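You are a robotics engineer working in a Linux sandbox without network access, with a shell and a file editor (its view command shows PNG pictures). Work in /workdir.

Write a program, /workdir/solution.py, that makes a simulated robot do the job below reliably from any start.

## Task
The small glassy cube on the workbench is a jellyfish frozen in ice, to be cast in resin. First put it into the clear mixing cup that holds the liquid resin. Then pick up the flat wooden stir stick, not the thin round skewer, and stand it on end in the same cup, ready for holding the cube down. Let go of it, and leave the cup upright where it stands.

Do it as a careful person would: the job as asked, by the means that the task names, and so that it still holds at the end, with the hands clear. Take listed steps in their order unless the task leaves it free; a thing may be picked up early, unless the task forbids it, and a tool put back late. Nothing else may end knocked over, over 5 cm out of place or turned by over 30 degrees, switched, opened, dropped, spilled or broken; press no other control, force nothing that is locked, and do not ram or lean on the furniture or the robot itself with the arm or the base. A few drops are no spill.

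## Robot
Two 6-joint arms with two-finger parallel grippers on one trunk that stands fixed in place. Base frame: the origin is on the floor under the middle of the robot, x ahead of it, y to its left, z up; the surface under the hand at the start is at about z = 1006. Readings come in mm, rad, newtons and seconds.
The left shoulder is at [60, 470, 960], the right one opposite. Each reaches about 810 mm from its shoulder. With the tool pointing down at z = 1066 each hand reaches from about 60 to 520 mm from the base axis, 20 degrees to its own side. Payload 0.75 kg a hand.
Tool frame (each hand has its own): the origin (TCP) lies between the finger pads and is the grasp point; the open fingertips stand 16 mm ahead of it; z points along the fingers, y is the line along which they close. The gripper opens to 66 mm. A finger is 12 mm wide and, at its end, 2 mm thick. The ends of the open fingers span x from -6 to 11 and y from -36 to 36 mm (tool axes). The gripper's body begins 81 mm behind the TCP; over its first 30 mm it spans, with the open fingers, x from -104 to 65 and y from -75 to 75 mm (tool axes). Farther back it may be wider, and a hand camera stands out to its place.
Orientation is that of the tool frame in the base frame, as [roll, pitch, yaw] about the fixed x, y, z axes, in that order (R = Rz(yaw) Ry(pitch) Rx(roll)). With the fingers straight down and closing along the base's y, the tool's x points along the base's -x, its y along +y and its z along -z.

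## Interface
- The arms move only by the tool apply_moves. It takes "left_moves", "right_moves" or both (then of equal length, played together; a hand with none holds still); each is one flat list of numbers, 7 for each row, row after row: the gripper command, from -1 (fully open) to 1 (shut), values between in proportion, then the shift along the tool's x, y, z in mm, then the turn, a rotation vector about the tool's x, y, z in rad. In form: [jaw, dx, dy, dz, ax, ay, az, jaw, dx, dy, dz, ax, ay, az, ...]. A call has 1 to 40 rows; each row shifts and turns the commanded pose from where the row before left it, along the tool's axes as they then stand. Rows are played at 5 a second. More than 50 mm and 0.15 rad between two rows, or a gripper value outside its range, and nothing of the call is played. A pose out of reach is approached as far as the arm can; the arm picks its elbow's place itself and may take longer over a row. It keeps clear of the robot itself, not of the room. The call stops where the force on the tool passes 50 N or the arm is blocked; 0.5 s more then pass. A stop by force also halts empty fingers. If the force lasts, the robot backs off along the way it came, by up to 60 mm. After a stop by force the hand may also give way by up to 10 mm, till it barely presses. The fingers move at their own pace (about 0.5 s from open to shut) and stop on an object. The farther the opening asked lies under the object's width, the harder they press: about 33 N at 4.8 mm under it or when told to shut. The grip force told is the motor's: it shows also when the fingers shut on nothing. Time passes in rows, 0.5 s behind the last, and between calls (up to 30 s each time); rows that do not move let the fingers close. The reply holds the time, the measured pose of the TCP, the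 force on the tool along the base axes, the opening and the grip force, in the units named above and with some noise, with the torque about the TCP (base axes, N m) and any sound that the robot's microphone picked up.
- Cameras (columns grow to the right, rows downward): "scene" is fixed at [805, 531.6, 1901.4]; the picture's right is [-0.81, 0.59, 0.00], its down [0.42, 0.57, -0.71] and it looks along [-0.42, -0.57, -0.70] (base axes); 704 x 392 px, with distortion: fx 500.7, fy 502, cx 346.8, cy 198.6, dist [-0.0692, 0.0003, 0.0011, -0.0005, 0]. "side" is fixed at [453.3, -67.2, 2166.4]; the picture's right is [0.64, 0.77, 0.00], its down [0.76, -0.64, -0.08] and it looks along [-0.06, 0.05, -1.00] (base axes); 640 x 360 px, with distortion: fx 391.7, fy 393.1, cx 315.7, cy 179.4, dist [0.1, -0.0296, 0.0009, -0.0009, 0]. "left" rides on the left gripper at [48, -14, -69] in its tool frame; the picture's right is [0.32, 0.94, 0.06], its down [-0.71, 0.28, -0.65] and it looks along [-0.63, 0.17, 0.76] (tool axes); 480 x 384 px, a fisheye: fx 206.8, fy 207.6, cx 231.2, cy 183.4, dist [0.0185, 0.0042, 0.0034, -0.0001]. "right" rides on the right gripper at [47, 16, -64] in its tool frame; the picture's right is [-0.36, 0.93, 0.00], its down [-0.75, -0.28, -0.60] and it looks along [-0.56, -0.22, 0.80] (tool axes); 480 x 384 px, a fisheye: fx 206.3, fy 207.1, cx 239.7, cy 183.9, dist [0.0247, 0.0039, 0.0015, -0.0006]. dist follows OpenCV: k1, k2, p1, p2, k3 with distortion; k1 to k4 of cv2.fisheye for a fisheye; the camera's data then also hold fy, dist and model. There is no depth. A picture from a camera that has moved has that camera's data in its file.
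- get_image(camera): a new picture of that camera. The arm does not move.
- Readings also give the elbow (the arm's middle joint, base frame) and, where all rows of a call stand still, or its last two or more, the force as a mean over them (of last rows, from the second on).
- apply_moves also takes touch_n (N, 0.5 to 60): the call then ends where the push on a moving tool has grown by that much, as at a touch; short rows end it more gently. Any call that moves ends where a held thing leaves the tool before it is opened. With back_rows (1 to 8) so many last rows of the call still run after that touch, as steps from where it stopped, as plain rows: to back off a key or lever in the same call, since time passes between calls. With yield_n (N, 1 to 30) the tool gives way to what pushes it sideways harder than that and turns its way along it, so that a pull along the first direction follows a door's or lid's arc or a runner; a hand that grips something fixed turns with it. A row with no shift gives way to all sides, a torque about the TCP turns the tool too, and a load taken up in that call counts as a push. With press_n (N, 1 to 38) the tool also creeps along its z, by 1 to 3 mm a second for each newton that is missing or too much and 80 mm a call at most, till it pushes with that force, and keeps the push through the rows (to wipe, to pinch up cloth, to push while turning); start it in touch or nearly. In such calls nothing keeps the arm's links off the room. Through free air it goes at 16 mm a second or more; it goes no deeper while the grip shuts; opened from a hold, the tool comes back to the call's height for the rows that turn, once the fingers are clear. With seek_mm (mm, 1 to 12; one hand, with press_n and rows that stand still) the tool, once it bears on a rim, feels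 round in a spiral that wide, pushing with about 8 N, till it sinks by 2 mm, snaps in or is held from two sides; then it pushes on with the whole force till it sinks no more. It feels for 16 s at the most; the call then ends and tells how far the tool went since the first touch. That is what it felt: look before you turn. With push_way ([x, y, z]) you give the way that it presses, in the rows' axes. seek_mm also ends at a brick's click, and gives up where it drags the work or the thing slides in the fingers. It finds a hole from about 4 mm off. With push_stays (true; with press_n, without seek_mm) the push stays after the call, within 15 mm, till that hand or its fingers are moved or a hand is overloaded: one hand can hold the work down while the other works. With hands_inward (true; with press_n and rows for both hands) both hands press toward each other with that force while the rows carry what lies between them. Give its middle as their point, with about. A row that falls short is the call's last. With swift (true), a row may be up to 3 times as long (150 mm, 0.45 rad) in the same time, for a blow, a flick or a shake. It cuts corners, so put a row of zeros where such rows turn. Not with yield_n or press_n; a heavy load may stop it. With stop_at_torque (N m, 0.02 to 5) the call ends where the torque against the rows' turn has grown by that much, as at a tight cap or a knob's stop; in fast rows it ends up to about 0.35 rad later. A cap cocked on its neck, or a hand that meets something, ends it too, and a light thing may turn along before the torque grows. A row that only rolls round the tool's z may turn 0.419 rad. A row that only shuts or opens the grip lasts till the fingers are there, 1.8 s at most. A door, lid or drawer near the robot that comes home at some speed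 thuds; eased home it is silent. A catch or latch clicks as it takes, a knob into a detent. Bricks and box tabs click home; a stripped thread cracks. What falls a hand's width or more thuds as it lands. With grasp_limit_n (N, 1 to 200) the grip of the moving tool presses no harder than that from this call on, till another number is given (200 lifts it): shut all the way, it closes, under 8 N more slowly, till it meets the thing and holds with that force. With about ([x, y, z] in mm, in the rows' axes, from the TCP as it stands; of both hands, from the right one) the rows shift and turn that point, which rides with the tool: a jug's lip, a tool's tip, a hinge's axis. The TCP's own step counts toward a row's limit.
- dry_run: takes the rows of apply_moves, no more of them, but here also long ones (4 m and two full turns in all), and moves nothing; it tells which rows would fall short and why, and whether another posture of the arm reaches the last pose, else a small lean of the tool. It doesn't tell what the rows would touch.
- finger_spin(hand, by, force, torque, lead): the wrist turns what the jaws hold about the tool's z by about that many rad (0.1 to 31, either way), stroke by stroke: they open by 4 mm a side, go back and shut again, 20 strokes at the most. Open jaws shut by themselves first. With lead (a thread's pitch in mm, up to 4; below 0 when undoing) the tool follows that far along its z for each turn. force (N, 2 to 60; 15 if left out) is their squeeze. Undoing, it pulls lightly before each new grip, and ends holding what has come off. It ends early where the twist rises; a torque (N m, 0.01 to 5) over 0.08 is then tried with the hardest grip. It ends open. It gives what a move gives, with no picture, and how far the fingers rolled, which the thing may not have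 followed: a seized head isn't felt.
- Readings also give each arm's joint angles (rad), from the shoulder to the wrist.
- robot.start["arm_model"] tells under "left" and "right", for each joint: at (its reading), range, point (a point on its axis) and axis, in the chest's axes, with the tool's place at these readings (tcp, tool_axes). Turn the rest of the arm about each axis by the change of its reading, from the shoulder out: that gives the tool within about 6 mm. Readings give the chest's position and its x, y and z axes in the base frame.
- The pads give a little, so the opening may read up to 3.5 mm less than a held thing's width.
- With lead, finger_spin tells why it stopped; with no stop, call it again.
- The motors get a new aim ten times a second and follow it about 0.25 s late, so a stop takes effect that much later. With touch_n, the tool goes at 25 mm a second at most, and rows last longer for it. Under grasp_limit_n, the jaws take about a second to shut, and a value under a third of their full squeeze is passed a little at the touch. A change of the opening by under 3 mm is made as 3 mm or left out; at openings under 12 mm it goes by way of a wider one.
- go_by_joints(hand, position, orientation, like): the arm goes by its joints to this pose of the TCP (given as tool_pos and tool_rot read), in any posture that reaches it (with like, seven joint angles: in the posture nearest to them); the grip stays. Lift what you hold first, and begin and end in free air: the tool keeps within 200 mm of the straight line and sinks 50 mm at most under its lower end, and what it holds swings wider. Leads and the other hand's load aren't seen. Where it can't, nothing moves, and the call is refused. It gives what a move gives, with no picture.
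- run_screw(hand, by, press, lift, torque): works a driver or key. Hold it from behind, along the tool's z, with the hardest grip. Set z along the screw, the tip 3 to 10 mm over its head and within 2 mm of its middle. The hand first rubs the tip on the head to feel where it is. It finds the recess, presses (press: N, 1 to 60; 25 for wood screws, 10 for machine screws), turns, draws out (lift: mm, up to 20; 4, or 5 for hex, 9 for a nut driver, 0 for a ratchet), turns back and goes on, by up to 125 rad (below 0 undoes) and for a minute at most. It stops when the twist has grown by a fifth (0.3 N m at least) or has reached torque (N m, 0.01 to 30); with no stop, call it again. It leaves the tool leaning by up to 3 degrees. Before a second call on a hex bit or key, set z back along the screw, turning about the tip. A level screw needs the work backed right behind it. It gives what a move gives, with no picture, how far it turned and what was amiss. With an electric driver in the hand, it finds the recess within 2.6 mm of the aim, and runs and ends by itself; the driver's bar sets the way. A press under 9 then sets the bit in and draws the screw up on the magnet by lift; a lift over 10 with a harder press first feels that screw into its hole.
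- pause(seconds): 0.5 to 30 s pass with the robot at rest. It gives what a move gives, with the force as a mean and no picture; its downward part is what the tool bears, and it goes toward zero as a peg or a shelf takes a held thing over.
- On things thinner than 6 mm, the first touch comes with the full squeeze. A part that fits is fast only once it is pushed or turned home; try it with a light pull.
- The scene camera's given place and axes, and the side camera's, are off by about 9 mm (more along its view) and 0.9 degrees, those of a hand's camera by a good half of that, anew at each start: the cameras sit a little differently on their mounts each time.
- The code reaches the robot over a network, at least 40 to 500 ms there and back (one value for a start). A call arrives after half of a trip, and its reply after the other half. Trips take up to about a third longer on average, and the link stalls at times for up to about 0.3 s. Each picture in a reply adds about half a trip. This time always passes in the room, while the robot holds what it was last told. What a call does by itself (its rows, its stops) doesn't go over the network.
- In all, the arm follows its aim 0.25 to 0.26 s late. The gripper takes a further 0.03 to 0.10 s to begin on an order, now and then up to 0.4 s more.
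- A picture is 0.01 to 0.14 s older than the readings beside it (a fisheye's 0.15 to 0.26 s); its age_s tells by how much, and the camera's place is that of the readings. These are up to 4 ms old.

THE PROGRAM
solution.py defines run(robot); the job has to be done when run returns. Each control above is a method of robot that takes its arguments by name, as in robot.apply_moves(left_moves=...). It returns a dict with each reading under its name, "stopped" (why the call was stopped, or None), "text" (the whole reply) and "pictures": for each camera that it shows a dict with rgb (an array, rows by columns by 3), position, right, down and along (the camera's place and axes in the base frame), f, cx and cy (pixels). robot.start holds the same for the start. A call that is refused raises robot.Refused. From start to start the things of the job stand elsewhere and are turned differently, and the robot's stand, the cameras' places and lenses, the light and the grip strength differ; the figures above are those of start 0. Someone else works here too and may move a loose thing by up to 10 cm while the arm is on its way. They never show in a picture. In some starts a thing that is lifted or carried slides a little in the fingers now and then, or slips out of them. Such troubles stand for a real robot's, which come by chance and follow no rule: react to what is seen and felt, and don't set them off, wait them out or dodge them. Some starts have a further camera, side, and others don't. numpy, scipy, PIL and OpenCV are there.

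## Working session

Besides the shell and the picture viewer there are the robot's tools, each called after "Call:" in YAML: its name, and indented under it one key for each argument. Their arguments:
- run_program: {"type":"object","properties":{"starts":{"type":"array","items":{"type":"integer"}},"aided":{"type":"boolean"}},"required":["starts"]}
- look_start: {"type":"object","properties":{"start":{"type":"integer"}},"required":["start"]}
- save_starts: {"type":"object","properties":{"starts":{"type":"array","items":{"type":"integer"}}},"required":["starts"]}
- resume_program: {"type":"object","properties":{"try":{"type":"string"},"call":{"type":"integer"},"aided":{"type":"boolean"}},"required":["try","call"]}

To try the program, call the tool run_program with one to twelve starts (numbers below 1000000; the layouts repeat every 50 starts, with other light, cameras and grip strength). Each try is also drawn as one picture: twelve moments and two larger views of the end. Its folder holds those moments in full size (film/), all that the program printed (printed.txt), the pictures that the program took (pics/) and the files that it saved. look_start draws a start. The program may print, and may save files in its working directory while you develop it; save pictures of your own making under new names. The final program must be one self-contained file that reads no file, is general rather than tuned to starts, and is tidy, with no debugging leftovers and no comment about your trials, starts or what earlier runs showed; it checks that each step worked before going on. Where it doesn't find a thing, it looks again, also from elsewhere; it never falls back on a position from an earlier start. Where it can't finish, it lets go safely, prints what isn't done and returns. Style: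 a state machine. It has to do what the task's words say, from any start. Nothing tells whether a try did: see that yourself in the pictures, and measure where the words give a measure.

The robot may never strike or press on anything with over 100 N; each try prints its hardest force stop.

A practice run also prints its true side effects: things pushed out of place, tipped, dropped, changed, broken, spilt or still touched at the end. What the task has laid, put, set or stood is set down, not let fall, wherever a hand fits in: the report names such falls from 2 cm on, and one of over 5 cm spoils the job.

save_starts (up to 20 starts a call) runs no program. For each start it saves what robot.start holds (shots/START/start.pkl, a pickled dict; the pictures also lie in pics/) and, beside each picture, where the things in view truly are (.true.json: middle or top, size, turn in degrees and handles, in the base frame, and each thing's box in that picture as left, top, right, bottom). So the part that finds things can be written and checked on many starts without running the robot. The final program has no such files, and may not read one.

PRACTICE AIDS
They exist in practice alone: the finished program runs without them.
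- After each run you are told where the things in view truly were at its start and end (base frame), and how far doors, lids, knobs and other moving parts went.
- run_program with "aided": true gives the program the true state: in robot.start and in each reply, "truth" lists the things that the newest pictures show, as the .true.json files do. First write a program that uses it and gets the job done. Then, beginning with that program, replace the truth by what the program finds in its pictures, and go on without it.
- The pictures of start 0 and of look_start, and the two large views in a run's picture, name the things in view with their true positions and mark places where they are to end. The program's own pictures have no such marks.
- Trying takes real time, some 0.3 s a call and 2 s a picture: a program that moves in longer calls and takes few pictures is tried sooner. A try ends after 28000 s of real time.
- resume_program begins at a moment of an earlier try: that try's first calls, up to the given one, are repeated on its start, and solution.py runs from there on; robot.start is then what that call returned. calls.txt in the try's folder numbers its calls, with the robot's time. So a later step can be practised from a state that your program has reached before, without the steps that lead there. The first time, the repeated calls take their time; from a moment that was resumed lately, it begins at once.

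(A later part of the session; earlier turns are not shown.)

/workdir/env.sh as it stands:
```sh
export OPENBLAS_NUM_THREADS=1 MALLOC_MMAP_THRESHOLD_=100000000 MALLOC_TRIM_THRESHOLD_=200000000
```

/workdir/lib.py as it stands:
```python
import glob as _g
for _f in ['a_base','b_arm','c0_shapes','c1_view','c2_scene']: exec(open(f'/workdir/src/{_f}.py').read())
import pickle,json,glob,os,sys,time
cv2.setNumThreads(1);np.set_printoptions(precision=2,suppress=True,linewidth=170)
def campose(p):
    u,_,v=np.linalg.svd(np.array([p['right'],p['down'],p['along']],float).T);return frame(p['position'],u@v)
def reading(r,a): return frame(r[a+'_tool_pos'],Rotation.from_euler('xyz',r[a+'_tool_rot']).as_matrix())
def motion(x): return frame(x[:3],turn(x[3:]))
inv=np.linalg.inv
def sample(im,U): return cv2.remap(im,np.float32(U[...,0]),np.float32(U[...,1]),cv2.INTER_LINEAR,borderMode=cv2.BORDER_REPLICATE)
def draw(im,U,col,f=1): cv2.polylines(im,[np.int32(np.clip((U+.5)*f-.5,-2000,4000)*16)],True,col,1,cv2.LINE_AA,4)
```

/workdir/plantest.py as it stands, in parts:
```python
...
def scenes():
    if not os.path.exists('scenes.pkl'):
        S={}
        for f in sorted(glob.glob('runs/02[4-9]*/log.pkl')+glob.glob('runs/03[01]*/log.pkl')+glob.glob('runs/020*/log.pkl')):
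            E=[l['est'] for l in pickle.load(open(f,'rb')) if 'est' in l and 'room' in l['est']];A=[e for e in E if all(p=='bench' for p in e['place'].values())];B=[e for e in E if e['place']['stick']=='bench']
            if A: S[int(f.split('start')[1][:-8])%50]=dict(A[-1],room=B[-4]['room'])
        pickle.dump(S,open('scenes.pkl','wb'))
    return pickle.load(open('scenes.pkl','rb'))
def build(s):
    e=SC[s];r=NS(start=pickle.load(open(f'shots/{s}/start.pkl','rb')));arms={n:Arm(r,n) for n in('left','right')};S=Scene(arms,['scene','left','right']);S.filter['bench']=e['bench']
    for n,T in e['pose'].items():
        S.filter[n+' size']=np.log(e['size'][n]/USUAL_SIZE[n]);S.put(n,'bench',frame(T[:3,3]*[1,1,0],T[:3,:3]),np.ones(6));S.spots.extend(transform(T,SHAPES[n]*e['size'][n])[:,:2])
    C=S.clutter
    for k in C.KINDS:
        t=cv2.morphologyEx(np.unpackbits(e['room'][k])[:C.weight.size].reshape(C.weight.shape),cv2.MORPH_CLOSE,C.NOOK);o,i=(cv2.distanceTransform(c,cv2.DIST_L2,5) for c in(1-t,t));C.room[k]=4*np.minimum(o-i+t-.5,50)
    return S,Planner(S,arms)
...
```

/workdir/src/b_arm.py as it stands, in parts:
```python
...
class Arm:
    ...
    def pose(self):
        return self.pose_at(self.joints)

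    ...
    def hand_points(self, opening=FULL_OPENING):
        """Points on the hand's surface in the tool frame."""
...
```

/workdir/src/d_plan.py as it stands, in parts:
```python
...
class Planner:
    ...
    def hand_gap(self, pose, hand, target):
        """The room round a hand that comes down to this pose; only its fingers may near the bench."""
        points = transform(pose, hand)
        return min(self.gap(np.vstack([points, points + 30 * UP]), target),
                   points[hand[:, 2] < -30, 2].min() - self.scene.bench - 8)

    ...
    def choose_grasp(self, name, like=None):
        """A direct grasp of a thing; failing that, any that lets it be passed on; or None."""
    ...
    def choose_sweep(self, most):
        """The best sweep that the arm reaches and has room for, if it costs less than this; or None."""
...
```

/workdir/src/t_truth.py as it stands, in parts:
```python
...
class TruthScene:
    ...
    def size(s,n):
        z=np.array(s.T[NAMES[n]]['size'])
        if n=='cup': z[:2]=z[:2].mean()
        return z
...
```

View /workdir/runs/044_start832/film.png

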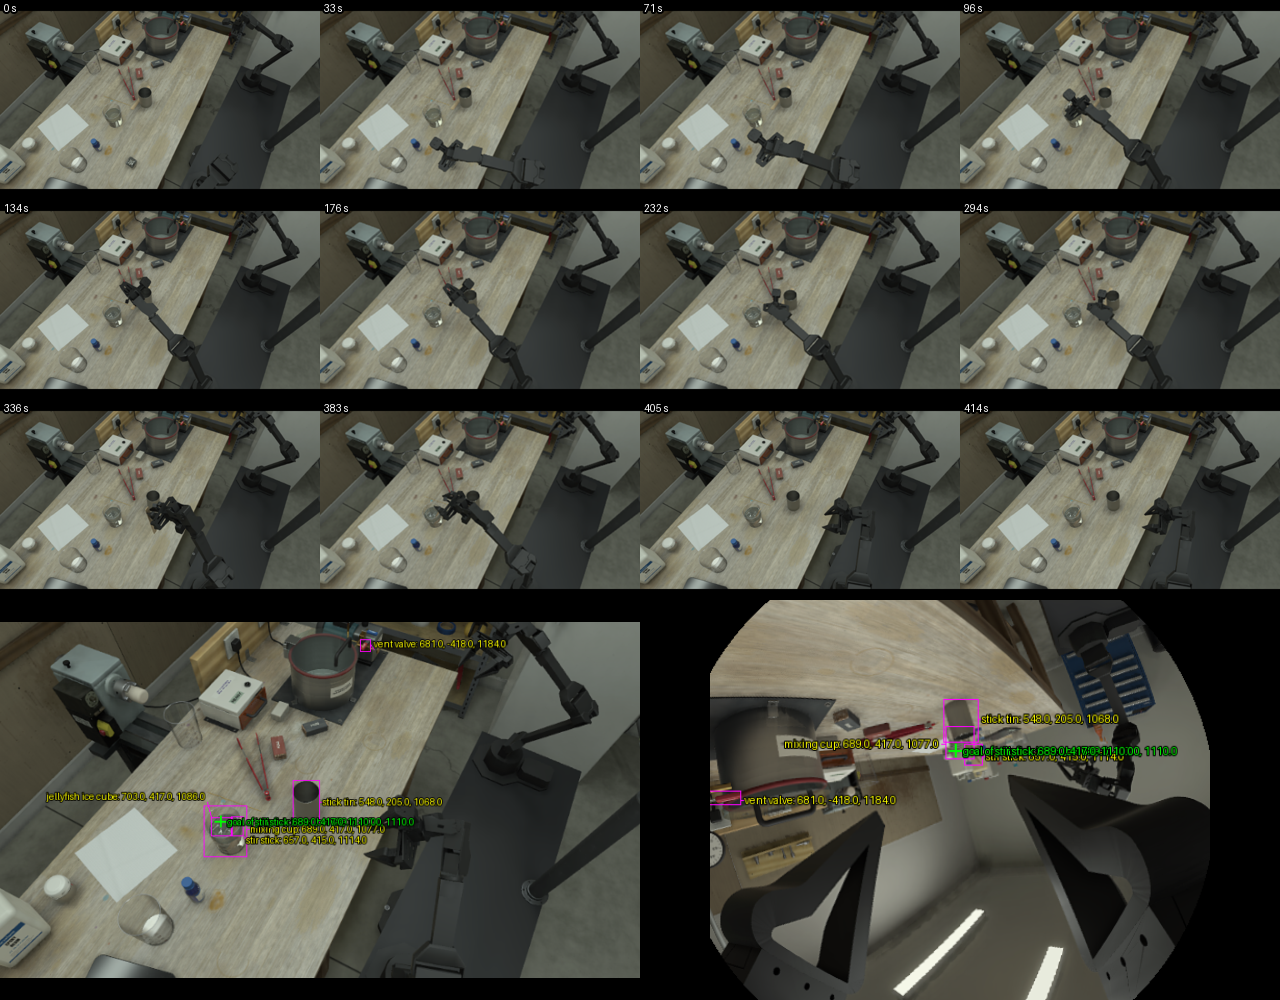

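```bash
cd /workdir && . ./env.sh && cat plantest.py && sed -n 1,430p src/c2_scene.py
```

```text
"""python plantest.py N [thing...]: move a thing by <=10 cm in logged scenes; is there still a plan?"""
from lib import *
exec(open('src/d_plan.py').read())
from types import SimpleNamespace as NS
from multiprocessing import Pool
def scenes():
    if not os.path.exists('scenes.pkl'):
        S={}
        for f in sorted(glob.glob('runs/02[4-9]*/log.pkl')+glob.glob('runs/03[01]*/log.pkl')+glob.glob('runs/020*/log.pkl')):
            E=[l['est'] for l in pickle.load(open(f,'rb')) if 'est' in l and 'room' in l['est']];A=[e for e in E if all(p=='bench' for p in e['place'].values())];B=[e for e in E if e['place']['stick']=='bench']
            if A: S[int(f.split('start')[1][:-8])%50]=dict(A[-1],room=B[-4]['room'])
        pickle.dump(S,open('scenes.pkl','wb'))
    return pickle.load(open('scenes.pkl','rb'))
def build(s):
    e=SC[s];r=NS(start=pickle.load(open(f'shots/{s}/start.pkl','rb')));arms={n:Arm(r,n) for n in('left','right')};S=Scene(arms,['scene','left','right']);S.filter['bench']=e['bench']
    for n,T in e['pose'].items():
        S.filter[n+' size']=np.log(e['size'][n]/USUAL_SIZE[n]);S.put(n,'bench',frame(T[:3,3]*[1,1,0],T[:3,:3]),np.ones(6));S.spots.extend(transform(T,SHAPES[n]*e['size'][n])[:,:2])
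    C=S.clutter
    for k in C.KINDS:
        t=cv2.morphologyEx(np.unpackbits(e['room'][k])[:C.weight.size].reshape(C.weight.shape),cv2.MORPH_CLOSE,C.NOOK);o,i=(cv2.distanceTransform(c,cv2.DIST_L2,5) for c in(1-t,t));C.room[k]=4*np.minimum(o-i+t-.5,50)
    return S,Planner(S,arms)
def trial(a):
    s,n,k=a;S,P=build(s);g=np.random.default_rng([s,k]);x=S.filter[n].copy()
    for _ in range(200*(k>0)):
        d=np.r_[g.uniform(40,100)*level(g.uniform(0,7)),g.normal(0,.25)*UP];S.filter[n]=x+d
        if P.gap(P.thing_points(n,S.pose(n)) if n!='cup' else transform(S.pose(n),SHAPES[n]*S.size(n)),n)>5: break
    else: S.filter[n]=x
    S.spots.extend(transform(S.pose(n),SHAPES[n]*S.size(n))[:,:2]);d=(S.filter[n]-x)[[0,1,5]];res=[]
    for m in('cube','stick'):
        if n in(m,'cup'):
            r=''
            for _ in range(5):
                t0=time.time();G=P.choose_plan(m)
                if not isinstance(G,Sweep): break
                cost,arm,f,op,l=G;W=f,shifted(f,l);G=None;r+='R'*int(op<8)
                T=S.pose(m);p=transform(f,FINGERTIP);u=transform(inv(T),p);A=np.sign(u[0])*T[:3,0];N=unit(l);g0=P.gap(P.thing_points(m,T),m)
                for lev in(98,0):
                    c=T[:3,3]-lev*A;q=p+l-8*N-c;a=np.arctan2(np.cross(A,q)[2],A@q);B=swung(T,a*UP,c)
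                    if min(P.gap(P.thing_points(m,swung(T,t*a*UP,c)),m) for t in(.3,.6,1))>min(g0,0)-4: break
                r+='is'[lev>0];S.put(m,'bench',frame(B[:3,3]*[1,1,0],B[:3,:3]),np.ones(6))
                if not k: print(s,arm.name,'at',u.round(),l.round(),round(a,2),lev,'tilt',np.degrees(np.arccos(-f[2,2])).round(),'open',round(op),'cost',round(cost),'x',f[:3,0].round(2),'z',f[:3,2].round(2),'gaps',[round(P.gap(transform(w,arm.hand_points(op)),m)) for w in W],round(time.time()-t0,1),'s',flush=True)
            if not G: r+='NOGRASP'
            else:
                held=inv(G.pose)@S.pose(m)
                if any(P.delivery(G.arm,m,held,mm) for mm in(.8,0)): r+='ok'
                else:
                    H=P.resting_pose(G.arm,m,held);r+='NOREST' if H is None else 'relay' if P.direct_grasp(m,H@held,.3) else 'NODELIV'
            res.append(m+':'+r)
        S.place[m]='cup'
    return s,n,k,' '.join(res),d
if __name__=='__main__':
    import collections
    SC=scenes();J=[(s,n,k) for s in sorted(SC) for n in sys.argv[2:] or('cube','stick','cup') for k in range(1,int(sys.argv[1])+1)] or[(s,'cup',0) for s in SC]
    with Pool(2) as p: O=p.map(trial,J,1)
    for k,v in sorted(collections.Counter((o[1],o[3]) for o in O).items()): print(k,v,[(o[0],o[2],*map(int,o[4][:2])) for o in O if(o[1],o[3])==k][:9] if 'NO' in k[1] or v<4 else '')
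# ---------------------------------------------------------------- estimation

Measurement = namedtuple("Measurement", "values slopes noise")   # values = slopes @ unknowns + noise
Outline = namedtuple("Outline", "channel pixels slopes usable pixels_per_mm")
Fit = namedtuple("Fit", "filter measurement share overlap")
Blob = namedtuple("Blob", "votes middle heading")


class Filter:
    """A Kalman filter over named groups of unknowns."""

    def __init__(self, spreads):
        ends = np.cumsum([len(spread) for spread in spreads.values()])
        self.slots = dict(zip(spreads, np.split(np.arange(ends[-1]), ends)))
        self.mean = np.zeros(ends[-1])
        self.covariance = np.diag(np.concatenate(list(spreads.values())) ** 2.0)
        self.strain = 0.0     # how far the last update moved the mean, in squared deviations
        self.surprise = 0.0   # -2 log of the last measurement's likelihood

    def __getitem__(self, group):
        return self.mean[self.slots[group]]

    def __setitem__(self, group, values):
        self.mean[self.slots[group]] = values

    def copy(self):
        twin = copy.copy(self)
        twin.mean, twin.covariance = self.mean.copy(), self.covariance.copy()
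        return twin

    def drift(self, group, spread, keep=1.0):
        """Keep this share of a group's values, and let them change by about spread."""
        slot = self.slots[group]
        self.mean[slot] *= keep
        self.covariance[slot] *= keep
        self.covariance[:, slot] *= keep
        self.covariance[slot, slot] += np.square(spread)

    def linearise(self, function, groups):
        """The value of a function of the mean, and its slopes with respect to these groups."""
        value = function()
        slopes = np.zeros((*value.shape, len(self.mean)))
        for i in np.concatenate([self.slots[group] for group in groups]):
            if self.covariance[i, i] > 0:
                self.mean[i] += 1e-4
                slopes[..., i] = (function() - value) / 1e-4
                self.mean[i] -= 1e-4
        return value, slopes

    def updated(self, measurement):
        values, slopes, noise = measurement
        cross = slopes @ self.covariance
        root = np.linalg.cholesky(cross @ slopes.T + noise)
        white = linalg.solve_triangular(root, np.c_[values - slopes @ self.mean, cross], lower=True)
        miss, gain = white[:, 0], white[:, 1:]
        result = self.copy()
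        result.mean += miss @ gain
        result.covariance -= gain.T @ gain
        result.strain = linalg.solve_triangular(root.T, miss) @ slopes @ (miss @ gain)
        result.surprise = miss @ miss + 2 * np.log(root.diagonal()).sum()
        return result


class Clutter:
    """A map of the other things on the bench. Near, steep and recent views count most."""

    CELL = 4.0
    KINDS = {"low": (33.0, 0.0), "tall": (141.0, 7.0)}   # height, and margin round the footprint
    NOOK = cv2.getStructuringElement(cv2.MORPH_ELLIPSE, (7, 7))   # smaller gaps count as taken

    def __init__(self, low, high):
        self.grid = level_grid(low, high, self.CELL)
        self.weight = np.zeros(self.grid.shape[:2])
        self.votes = dict.fromkeys(self.KINDS, 0.0)
        self.room = dict.fromkeys(self.KINDS, self.weight + 200)   # signed distance to the footprints

    def add(self, view, pixels, eye):
        """Take in a view, given the cells' pixels in it and the camera's x, y and height over them."""
        weight = view.read("clear", pixels) * (1 - view.read("tin", pixels)) * (1 - view.read("cube", pixels))
        weight *= (400 * eye[2] / ((self.grid - eye) ** 2).sum(2)) ** 2
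        keep = 1 - np.minimum(weight, 0.4)
        self.weight = keep * self.weight + weight
        for kind in self.KINDS:
            self.votes[kind] = keep * self.votes[kind] + weight * view.read(kind, pixels)
            taken = np.uint8(self.votes[kind] > 0.45 * self.weight + 0.02)
            taken = cv2.morphologyEx(taken, cv2.MORPH_CLOSE, self.NOOK)
            outside, inside = (cv2.distanceTransform(cells, cv2.DIST_L2, 5) for cells in (1 - taken, taken))
            self.room[kind] = self.CELL * np.minimum(outside - inside + taken - 0.5, 50)

    def distance(self, points, bench):
        """How far each point is from the nearest of these things; below zero inside one."""
        cells = (points - self.grid[0, 0]).T[:2] / self.CELL
        gaps = []
        for kind, (height, margin) in self.KINDS.items():
            aside = ndimage.map_coordinates(self.room[kind], cells, order=1, cval=200) - margin
            gaps.append(np.maximum(aside, points[:, 2] - bench - height))
        return np.min(gaps, axis=0)


class Scene:
    """What is known about the bench, the things, the cameras and the hands.

    A thing's place is "bench", "cup", the name of the hand that holds it, or None while it
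    is not found. Its unknowns, like those of a camera or a hand, are a shift and a rotation
    vector; the spreads below are given in that order.
    """

    CAMERA_ERROR = np.array([5.0, 5.0, 9.5, 0.009, 0.009, 0.009])
    JOINT_OFFSETS = np.array([0.014, 0.008, 0.008, 0.045, 0.022, 0.03])
    HAND_ERROR = np.array([3.2, 3.2, 3.2, 0.014, 0.014, 0.014])   # beyond what the offsets explain
    CREPT = np.array([0.8, 0.8, 0, 0, 0, 0.01])                   # on the bench, from look to look
    PUSHED = np.array([40.0, 40.0, 0, 0, 0, 0.4])                 # on the bench, all at once
    PROPPED = np.array([0, 0, 6.0, 0.06, 0.06, 0])                # after a fall, by what it lies on
    SLID = np.array([7.0, 0.5, 7.0, 0.02, 0.25, 0.03])            # between the fingers, all at once
    MOST_STRAIN = 40.0

    def __init__(self, arms, cameras):
        self.arms = arms
        spreads = {"bench": [40.0], "scale": [0.05]}
        for name in USUAL_SIZE:
            spreads.update({name: np.zeros(6), name + " size": [0.012, 0.012, 0.015]})
        for name in cameras:
            spreads[name + " camera"] = (0.65 if name in arms else 1.0) * self.CAMERA_ERROR
        for name in arms:
            spreads.update({name: self.HAND_ERROR, name + " joints": self.JOINT_OFFSETS})
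        self.filter = Filter(spreads)
        self.filter["bench"] = min(arm.reading[2, 3] for arm in arms.values()) - 150
        self.last_joints = {name: arm.joints for name, arm in arms.items()}
        # The joints' offsets turn a hand in any posture, but shift it only as it leaves the first one.
        self.zeroed = {name: np.r_[arm.jacobian[:3], np.zeros((3, 6))] for name, arm in arms.items()}
        shoulders = np.array([arm.shoulder[:2] for arm in arms.values()])
        self.clutter = Clutter(shoulders.min(0) + [60, -400], shoulders.max(0) + [850, 400])
        self.place, self.axes = dict.fromkeys(USUAL_SIZE), {}
        self.spots = []         # where things have been seen to lie, so the bench is known to be
        self.released = set()   # the things that a hand has let go of in the cup
        self.fallen = set()     # those that have slipped out of a hand

    # ---- the estimate

    @property
    def bench(self):
        return self.filter["bench"][0]

    def size(self, name):
        size = USUAL_SIZE[name] * np.exp(self.filter["scale"] + self.filter[name + " size"])
        return size[[0, 0, 2]] if name in TAPER else size

    def hand(self, name):
        arm = self.arms[name]
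        motion = (arm.jacobian - self.zeroed[name]) @ self.filter[name + " joints"]
        return displaced(arm.reading, motion + self.filter[name])

    def camera(self, view):
        arm = self.arms.get(view.camera)
        given = self.hand(arm.name) @ arm.bracket if arm else view.pose
        return given @ displaced(np.eye(4), self.filter[view.camera + " camera"])

    def held(self, name):
        """A thing's pose against its place, such as the hand that holds it."""
        unknowns = self.filter[name]
        return frame(unknowns[:3], np.eye(3) if name in TAPER else turn(unknowns[3:]) @ self.axes[name])

    def pose(self, name):
        if self.place[name] in self.arms:
            return self.hand(self.place[name]) @ self.held(name)
        return shifted(self.held(name), (self.bench + self.size(name)[2] / 2) * UP)

    def on_bench(self, points):
        """Whether the bench is known to be under all these points."""
        hull = cv2.convexHull(np.float32(self.spots))
        return all(cv2.pointPolygonTest(hull, (x, y), True) > -15 for x, y, _ in points)

    # ---- what happens between looks

    def put(self, name, place, pose, spread):
        """Start anew with a thing's pose, given against its place."""
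        self.place[name], self.axes[name] = place, pose[:3, :3]
        self.filter.drift(name, spread, keep=0)
        self.filter[name] = np.r_[pose[:3, 3], 0, 0, 0]

    def grip(self, name, arm):
        """The fingers have shut on a thing, and so squared and centred it."""
        held = np.linalg.solve(self.hand(arm.name), self.pose(name))
        side = held[:3, np.abs(held[1, :3]).argmax()]
        axes = turn(np.cross(side, [0, np.sign(side[1]), 0])) @ held[:3, :3]
        self.put(name, arm.name, frame(held[:3, 3] * [1, 0, 1], axes), [2.5, 0.8, 2.5, 0.04, 0.1, 0.04])

    def release(self, name):
        """The fingers let go of a thing inside the cup."""
        self.place[name] = "cup"
        self.released.add(name)

    def lose(self, name):
        """A thing has left the fingers by itself; the cube may now lie on any face."""
        self.place[name] = None
        self.fallen.add(name)
        if name == "cube":
            self.filter.drift("cube size", 0.1)

    def let_time_pass(self):
        for name, arm in self.arms.items():
            change = min(0.14 + 0.35 * np.linalg.norm(arm.joints - self.last_joints[name]), 0.8)
            self.filter.drift(name, change * self.HAND_ERROR, keep=np.sqrt(1 - change ** 2))
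            self.last_joints[name] = arm.joints
        self.filter.drift("bench", 0.3)
        for name, place in self.place.items():
            self.filter.drift(name, 0.15 * self.SLID if place in self.arms else self.CREPT)
            self.filter.drift(name + " size", 0.002)

    # ---- fitting shapes to masks

    def pixels(self, view, points):
        local = transform(np.linalg.inv(self.camera(view)), points.reshape(-1, 3))
        return view.lens.project(local).reshape(*points.shape[:-1], 2)

    def silhouette(self, view, name):
        corners = SHAPES[name] * self.size(name)
        local = transform(np.linalg.solve(self.camera(view), self.pose(name)), corners)
        return view.lens.project(view.lens.outline(local) @ local)

    def outlines(self, view, name):
        """Where a thing, or the view's own "fingers", should show, and how that depends on the unknowns."""
        groups, lens = {view.camera + " camera"}, view.lens
        if name == "fingers":
            bodies = [("hidden", finger_wedge(self.arms[view.camera].opening, sign)) for sign in (-1, 1)]
        else:
            bodies = [(part, SHAPES[part]) for part in (("cup", "mouth") if name == "cup" else (name,))]
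            groups |= {"bench", "scale", name, name + " size"}
            groups |= {hand + part for hand in self.arms for part in ("", " joints")
                       if hand in (view.camera, self.place[name])}

        def to_camera():
            body = self.hand(view.camera) if name == "fingers" else self.pose(name) * [*self.size(name), 1]
            return np.linalg.solve(self.camera(view), body)

        matrix, slopes = self.filter.linearise(to_camera, groups)
        for channel, corners in bodies:
            local = lens.outline(transform(matrix, corners)) @ corners
            points = transform(matrix, local)
            pixels = lens.project(points)
            per_mm = 100 * np.stack([lens.project(points + step) - pixels for step in np.eye(3) / 100], -1)
            usable = local[:, 2] > (-10 if name == "fingers" else -np.inf)
            yield Outline(channel, pixels, per_mm @ (local @ slopes[:3, :3] + slopes[:3, 3:]).swapaxes(0, 1),
                          usable, lens.focal[0] / np.linalg.norm(points, axis=1))

    def rough_measurement(self, view, name):
        """The shift of a thing's whole silhouette onto its mask."""
        outline = next(self.outlines(view, name))
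        clear = view.read("clear", outline.pixels[None])[0]
        slopes = np.average(outline.slopes, axis=0, weights=clear + 1e-3)
        shift = view.best_shift(name, outline.pixels, slopes @ self.filter.covariance @ slopes.T)
        return Measurement(shift + slopes @ self.filter.mean, slopes, np.eye(2))

    def edge_measurement(self, view, name, reach):
        """The distances from a thing's outlines to the edges of its masks, up to reach pixels."""
        parts = []
        for outline in self.outlines(view, name):
            normals = outward_normals(outline.pixels)
            offsets, steepness = view.edges(outline.channel, outline.pixels, normals, reach)
            errors = np.hypot(0.13 / steepness, 0.3 * outline.pixels_per_mm)
            errors *= np.hypot(1, 3 * offsets / reach)   # a far edge may well be the wrong one
            rows = np.c_[offsets, errors, normals, np.einsum("ni,nij->nj", normals, outline.slopes)]
            parts.append(rows[np.isfinite(offsets) & outline.usable])
        offsets, errors, normals, slopes = np.split(np.vstack(parts), [1, 2, 4], axis=1)
        if len(offsets) < 6:
            return None
        # Neighbouring points err alike, and a whole mask may be a little shifted, swollen or shrunk.
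        noise = np.diag(errors[:, 0] ** 2) * max(len(offsets) / 16, 1) + 0.1 * (normals @ normals.T + 1)
        return Measurement(offsets[:, 0] + slopes @ self.filter.mean, slopes, noise)

    def align(self, view, name, prior):
        """Fit a thing to one view, starting from prior; the estimate itself stays as it is."""
        estimate, self.filter = self.filter, prior
        if name != "fingers":
            self.filter = prior.updated(self.rough_measurement(view, name))
        share = overlap = 0.0
        for reach in (20, 12, 7, 4, 4):
            measurement = self.edge_measurement(view, name, reach)
            self.filter = prior.updated(measurement) if measurement else prior
        if measurement and name != "fingers":
            share, overlap = view.compare(name, self.silhouette(view, name))
        fit, self.filter = Fit(self.filter, measurement, share, overlap), estimate
        return fit

    # ---- finding and following things

    def blob(self, views, name, grid):
        """The strongest sign of a thing on a grid over the bench; each view has one vote."""
        _, width, height = self.size(name)
        points = grid + (self.bench + height / 2) * UP
        votes = sum(view.shows(name, self.pixels(view, points)) for view in views)
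        votes = cv2.GaussianBlur(votes, (0, 0), 0.2 * width / np.linalg.norm(grid[1, 0] - grid[0, 0]))
        labels, _ = ndimage.label(votes >= 0.6 * votes.max(), np.ones((3, 3)))
        cells = grid[labels == labels.flat[votes.argmax()]]
        spread = cells - cells.mean(0)
        return Blob(votes.max(), cells.mean(0), heading_of(np.linalg.eigh(spread.T @ spread)[1][:, 2]))

    def guess_bench(self, views):
        """Take the height at which the views agree best on where the things are."""
        heights = min(arm.reading[2, 3] for arm in self.arms.values()) - np.arange(150, 650, 12.0)
        grid, votes = self.clutter.grid[::3, ::3], []
        for height in heights:
            self.filter["bench"] = height
            votes.append(sum(self.blob(views, name, grid).votes for name in USUAL_SIZE))
        self.filter["bench"] = heights[np.argmax(ndimage.gaussian_filter1d(votes, 1.5))]

    def votes_in_cup(self, views, name):
        """How many views show the cube afloat in the cup, or the stick rising steeply out of it."""
        width, _, height = self.size("cup")
        if name == "cube":
            probes = (ring(1, 0, 8) * np.c_[[0, 10, 20]][:, None]).reshape(-1, 1, 3) + ring(5, 0, 4)
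            probes = np.vstack([probes + (FLOATING_HEIGHT + rise) * height * UP
                                for rise in (-0.15, -0.05, 0.05)])
        else:
            feet = np.vstack([ring(share * width, 0, 8) for share in (0.1, 0.35)])
            ways = unit(ring(0.47 * width, height, 48)[:, None] - feet)
            lengths = np.linspace(0.7, 0.95, 6) * self.size("stick")[0]
            probes = (feet[:, None] + lengths[:, None] * ways[:, :, None]).reshape(-1, len(lengths), 3)
        probes = probes + self.pose("cup")[:3, 3] - height / 2 * UP
        return sum(view.shows(name, self.pixels(view, probes)).mean(1) for view in views).max()

    def jolts(self, view, name):
        """Guesses at how a thing has moved, if it has."""
        if self.place[name] in self.arms:
            return [np.array([0, 0, 0, 0, pitch, 0]) for pitch in (0, -0.3, 0.3)]
        spot = self.held(name)[:3, 3]
        blob = self.blob([view], name, spot + level_grid((-200, -200), (200, 200), 5))
        askew = (blob.heading - heading_of(self.held(name)[:, 0]) + np.pi / 2) % np.pi - np.pi / 2
        angles = {"cube": (-0.5, 0.5), "stick": (askew,)}.get(name, (0,))
        return [np.r_[blob.middle - spot, angle * UP] for angle in angles if blob.votes > 0.4]

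    def agreement(self, views, name):
        """Above zero if the views show the thing where it is thought to be, below if they miss it there."""
        matches = [view.compare(name, self.silhouette(view, name)) for view in views]
        return sum(share * (overlap - 0.3) for share, overlap in matches)

    def refine(self, views, name):
        """Take in each view that shows the thing about where it was. Tells whether any does."""
        before = self.filter
        for view in views:
            fit = self.align(view, name, self.filter)
            if fit.overlap > 0.45 and fit.filter.strain < self.MOST_STRAIN:
                self.filter = fit.filter
        return self.filter is not before

    def jump(self, view, name, evidence):
        """Move the thing all at once, if the view gives this much evidence. Tells whether it does."""
        steady, fits = self.filter, []
        for jolt in self.jolts(view, name):
            loose = steady.copy()
            loose.drift(name, self.SLID if self.place[name] in self.arms else self.PUSHED)
            loose[name] += jolt
            fits.append(self.align(view, name, loose))
        fit = max(fits, key=lambda fit: fit.overlap, default=None)
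        if (fit and fit.share > 0.35 and fit.overlap > 0.6
                and steady.updated(fit.measurement).surprise > fit.filter.surprise + evidence):
            self.filter = fit.filter
        return self.filter is not steady

    def track(self, views, name, evidence):
        """Take the thing to have stayed or moved, as suits the views better. Tells whether it shows."""
        before, options = self.filter, []
        showing = [view for view in views if view.has(name)]
        if self.refine(showing, name):
            options.append((0.02 - self.agreement(views, name), self.filter))
        for view in showing:
            self.filter = before
            if self.jump(view, name, evidence):
                self.refine([other for other in showing if other is not view], name)
                options.append((-self.agreement(views, name), self.filter))
        self.filter = cheapest(options)[1] if options else before
        return bool(options)

    def fit_on_bench(self, views, name, blob):
        """Take the thing to lie at the blob, if its shape fits there. A fallen stick may be on edge."""
        before, size, fallen = self.filter, self.size(name), name == "stick" and name in self.fallen
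        options = [(-0.3, before)]
        for extent in (size, size[[0, 2, 1]]) if fallen else (size,):
            self.filter = before.copy()
            self.filter[name + " size"] += np.log(extent / size)
            self.put(name, "bench", frame(blob.middle, turn(blob.heading * UP)),
                     self.PUSHED + fallen * self.PROPPED)
            if self.track(views, name, -np.inf):
                options.append((-self.agreement(views, name), self.filter))
        _, self.filter = cheapest(options)
        if self.filter is before:
            self.place[name] = None

    def discover(self, views, name):
        """Look for a thing all over the bench and in the cup. Tells whether it is found."""
        blob, self.place[name] = self.blob(views, name, self.clutter.grid), None
        needed = max(blob.votes + 0.25, 0.75 if name in self.released else 1.5)
        if self.place["cup"] and name not in TAPER and self.votes_in_cup(views, name) > needed:
            self.place[name] = "cup"
        elif blob.votes > 0.6:
            self.fit_on_bench(views, name, blob)
        return bool(self.place[name])

    def follow(self, views, name):
        """Track a thing, and look for it anew if it is gone. Tells whether it shows."""
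        if self.place[name]:
            shows = self.track(views, name, evidence=12)
            if self.place[name] in self.arms or self.agreement(views, name) > -0.2:
                return shows
        return self.discover(views, name)

    def observe(self, views):
        """Update everything by pictures of one moment, and tell which things they show."""
        self.let_time_pass()
        for view in views:
            if view.camera in self.arms and view.camera not in self.place.values():
                fit = self.align(view, "fingers", self.filter)
                if fit.filter.strain < self.MOST_STRAIN:
                    self.filter = fit.filter
        if not self.spots:
            self.guess_bench(views)
        shown = [name for name in ("tin", "cup", "cube", "stick")
                 if self.place[name] != "cup" and self.follow(views, name)]
        for name in shown:
            if self.place[name] == "bench":
                self.spots.extend(transform(self.pose(name), SHAPES[name] * self.size(name))[:, :2])
        plane = (self.bench + Segmenter.FOOTPRINT_HEIGHT) * UP
        for view in views:
            pixels = self.pixels(view, self.clutter.grid + plane)
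            self.clutter.add(view, pixels, self.camera(view)[:3, 3] - plane)
        for name, arm in self.arms.items():
            arm.calibrate(self.filter[name + " joints"], self.hand(name))
        return shown
```

```bash
cd /workdir && . ./env.sh && cat > /tmp/t1.py <<'E'
import plantest
from plantest import *
plantest.SC=scenes()
for d in (0,4,8,12,16,20,25,30):
    S,P=build(32);S.place['cube']='cup'
    for n in('stick','tin'): S.filter[n]=S.filter[n]+[-d,0,0,0,0,0]
    g=P.choose_grasp('stick');w=P.choose_sweep(np.inf)
    print(d,'grasp',g and round(g.cost),'sweep',w and (round(w.cost),round(w.opening),w.stroke.round(),'tilt',np.degrees(np.arccos(-w.pose[2,2])).round(),'gap',round(P.hand_gap(w.pose,w.arm.hand_points(w.opening),'stick'))))
S,P=build(32)
print({n:S.pose(n)[:3,3].round() for n in S.place},S.size('tin'),S.size('cup'),S.size('stick'))
E
python - < /tmp/t1.py; python vsweep.py runs/044_start{632,682,732,782,832,484}
```

```text
0 grasp None sweep (138, 7, array([-47.,  -1.,   0.]), 'tilt', np.float64(35.0), 'gap', 12)
4 grasp None sweep (112, 7, array([-47.,  -1.,   0.]), 'tilt', np.float64(35.0), 'gap', 12)
8 grasp None sweep (102, 7, array([-47.,  -1.,   0.]), 'tilt', np.float64(35.0), 'gap', 11)
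12 grasp None sweep (97, 7, array([-47.,  -1.,   0.]), 'tilt', np.float64(35.0), 'gap', 11)
16 grasp None sweep (92, 7, array([-47.,  -1.,   0.]), 'tilt', np.float64(35.0), 'gap', 14)
20 grasp None sweep (89, 7, array([-47.,  -1.,   0.]), 'tilt', np.float64(35.0), 'gap', 12)
25 grasp None sweep (79, 7, array([-34.,  -0.,   0.]), 'tilt', np.float64(31.0), 'gap', 16)
30 grasp None sweep (76, 7, array([-34.,  -0.,   0.]), 'tilt', np.float64(31.0), 'gap', 18)
{'cube': array([ 453.,  575., 1033.]), 'stick': array([ 648.,  193., 1015.]), 'cup': array([ 683.,  414., 1077.]), 'tin': array([ 595.,  211., 1069.])} [ 77.27  77.27 111.15] [ 98.2   98.2  127.59] [205.07  22.44   3.38]
```

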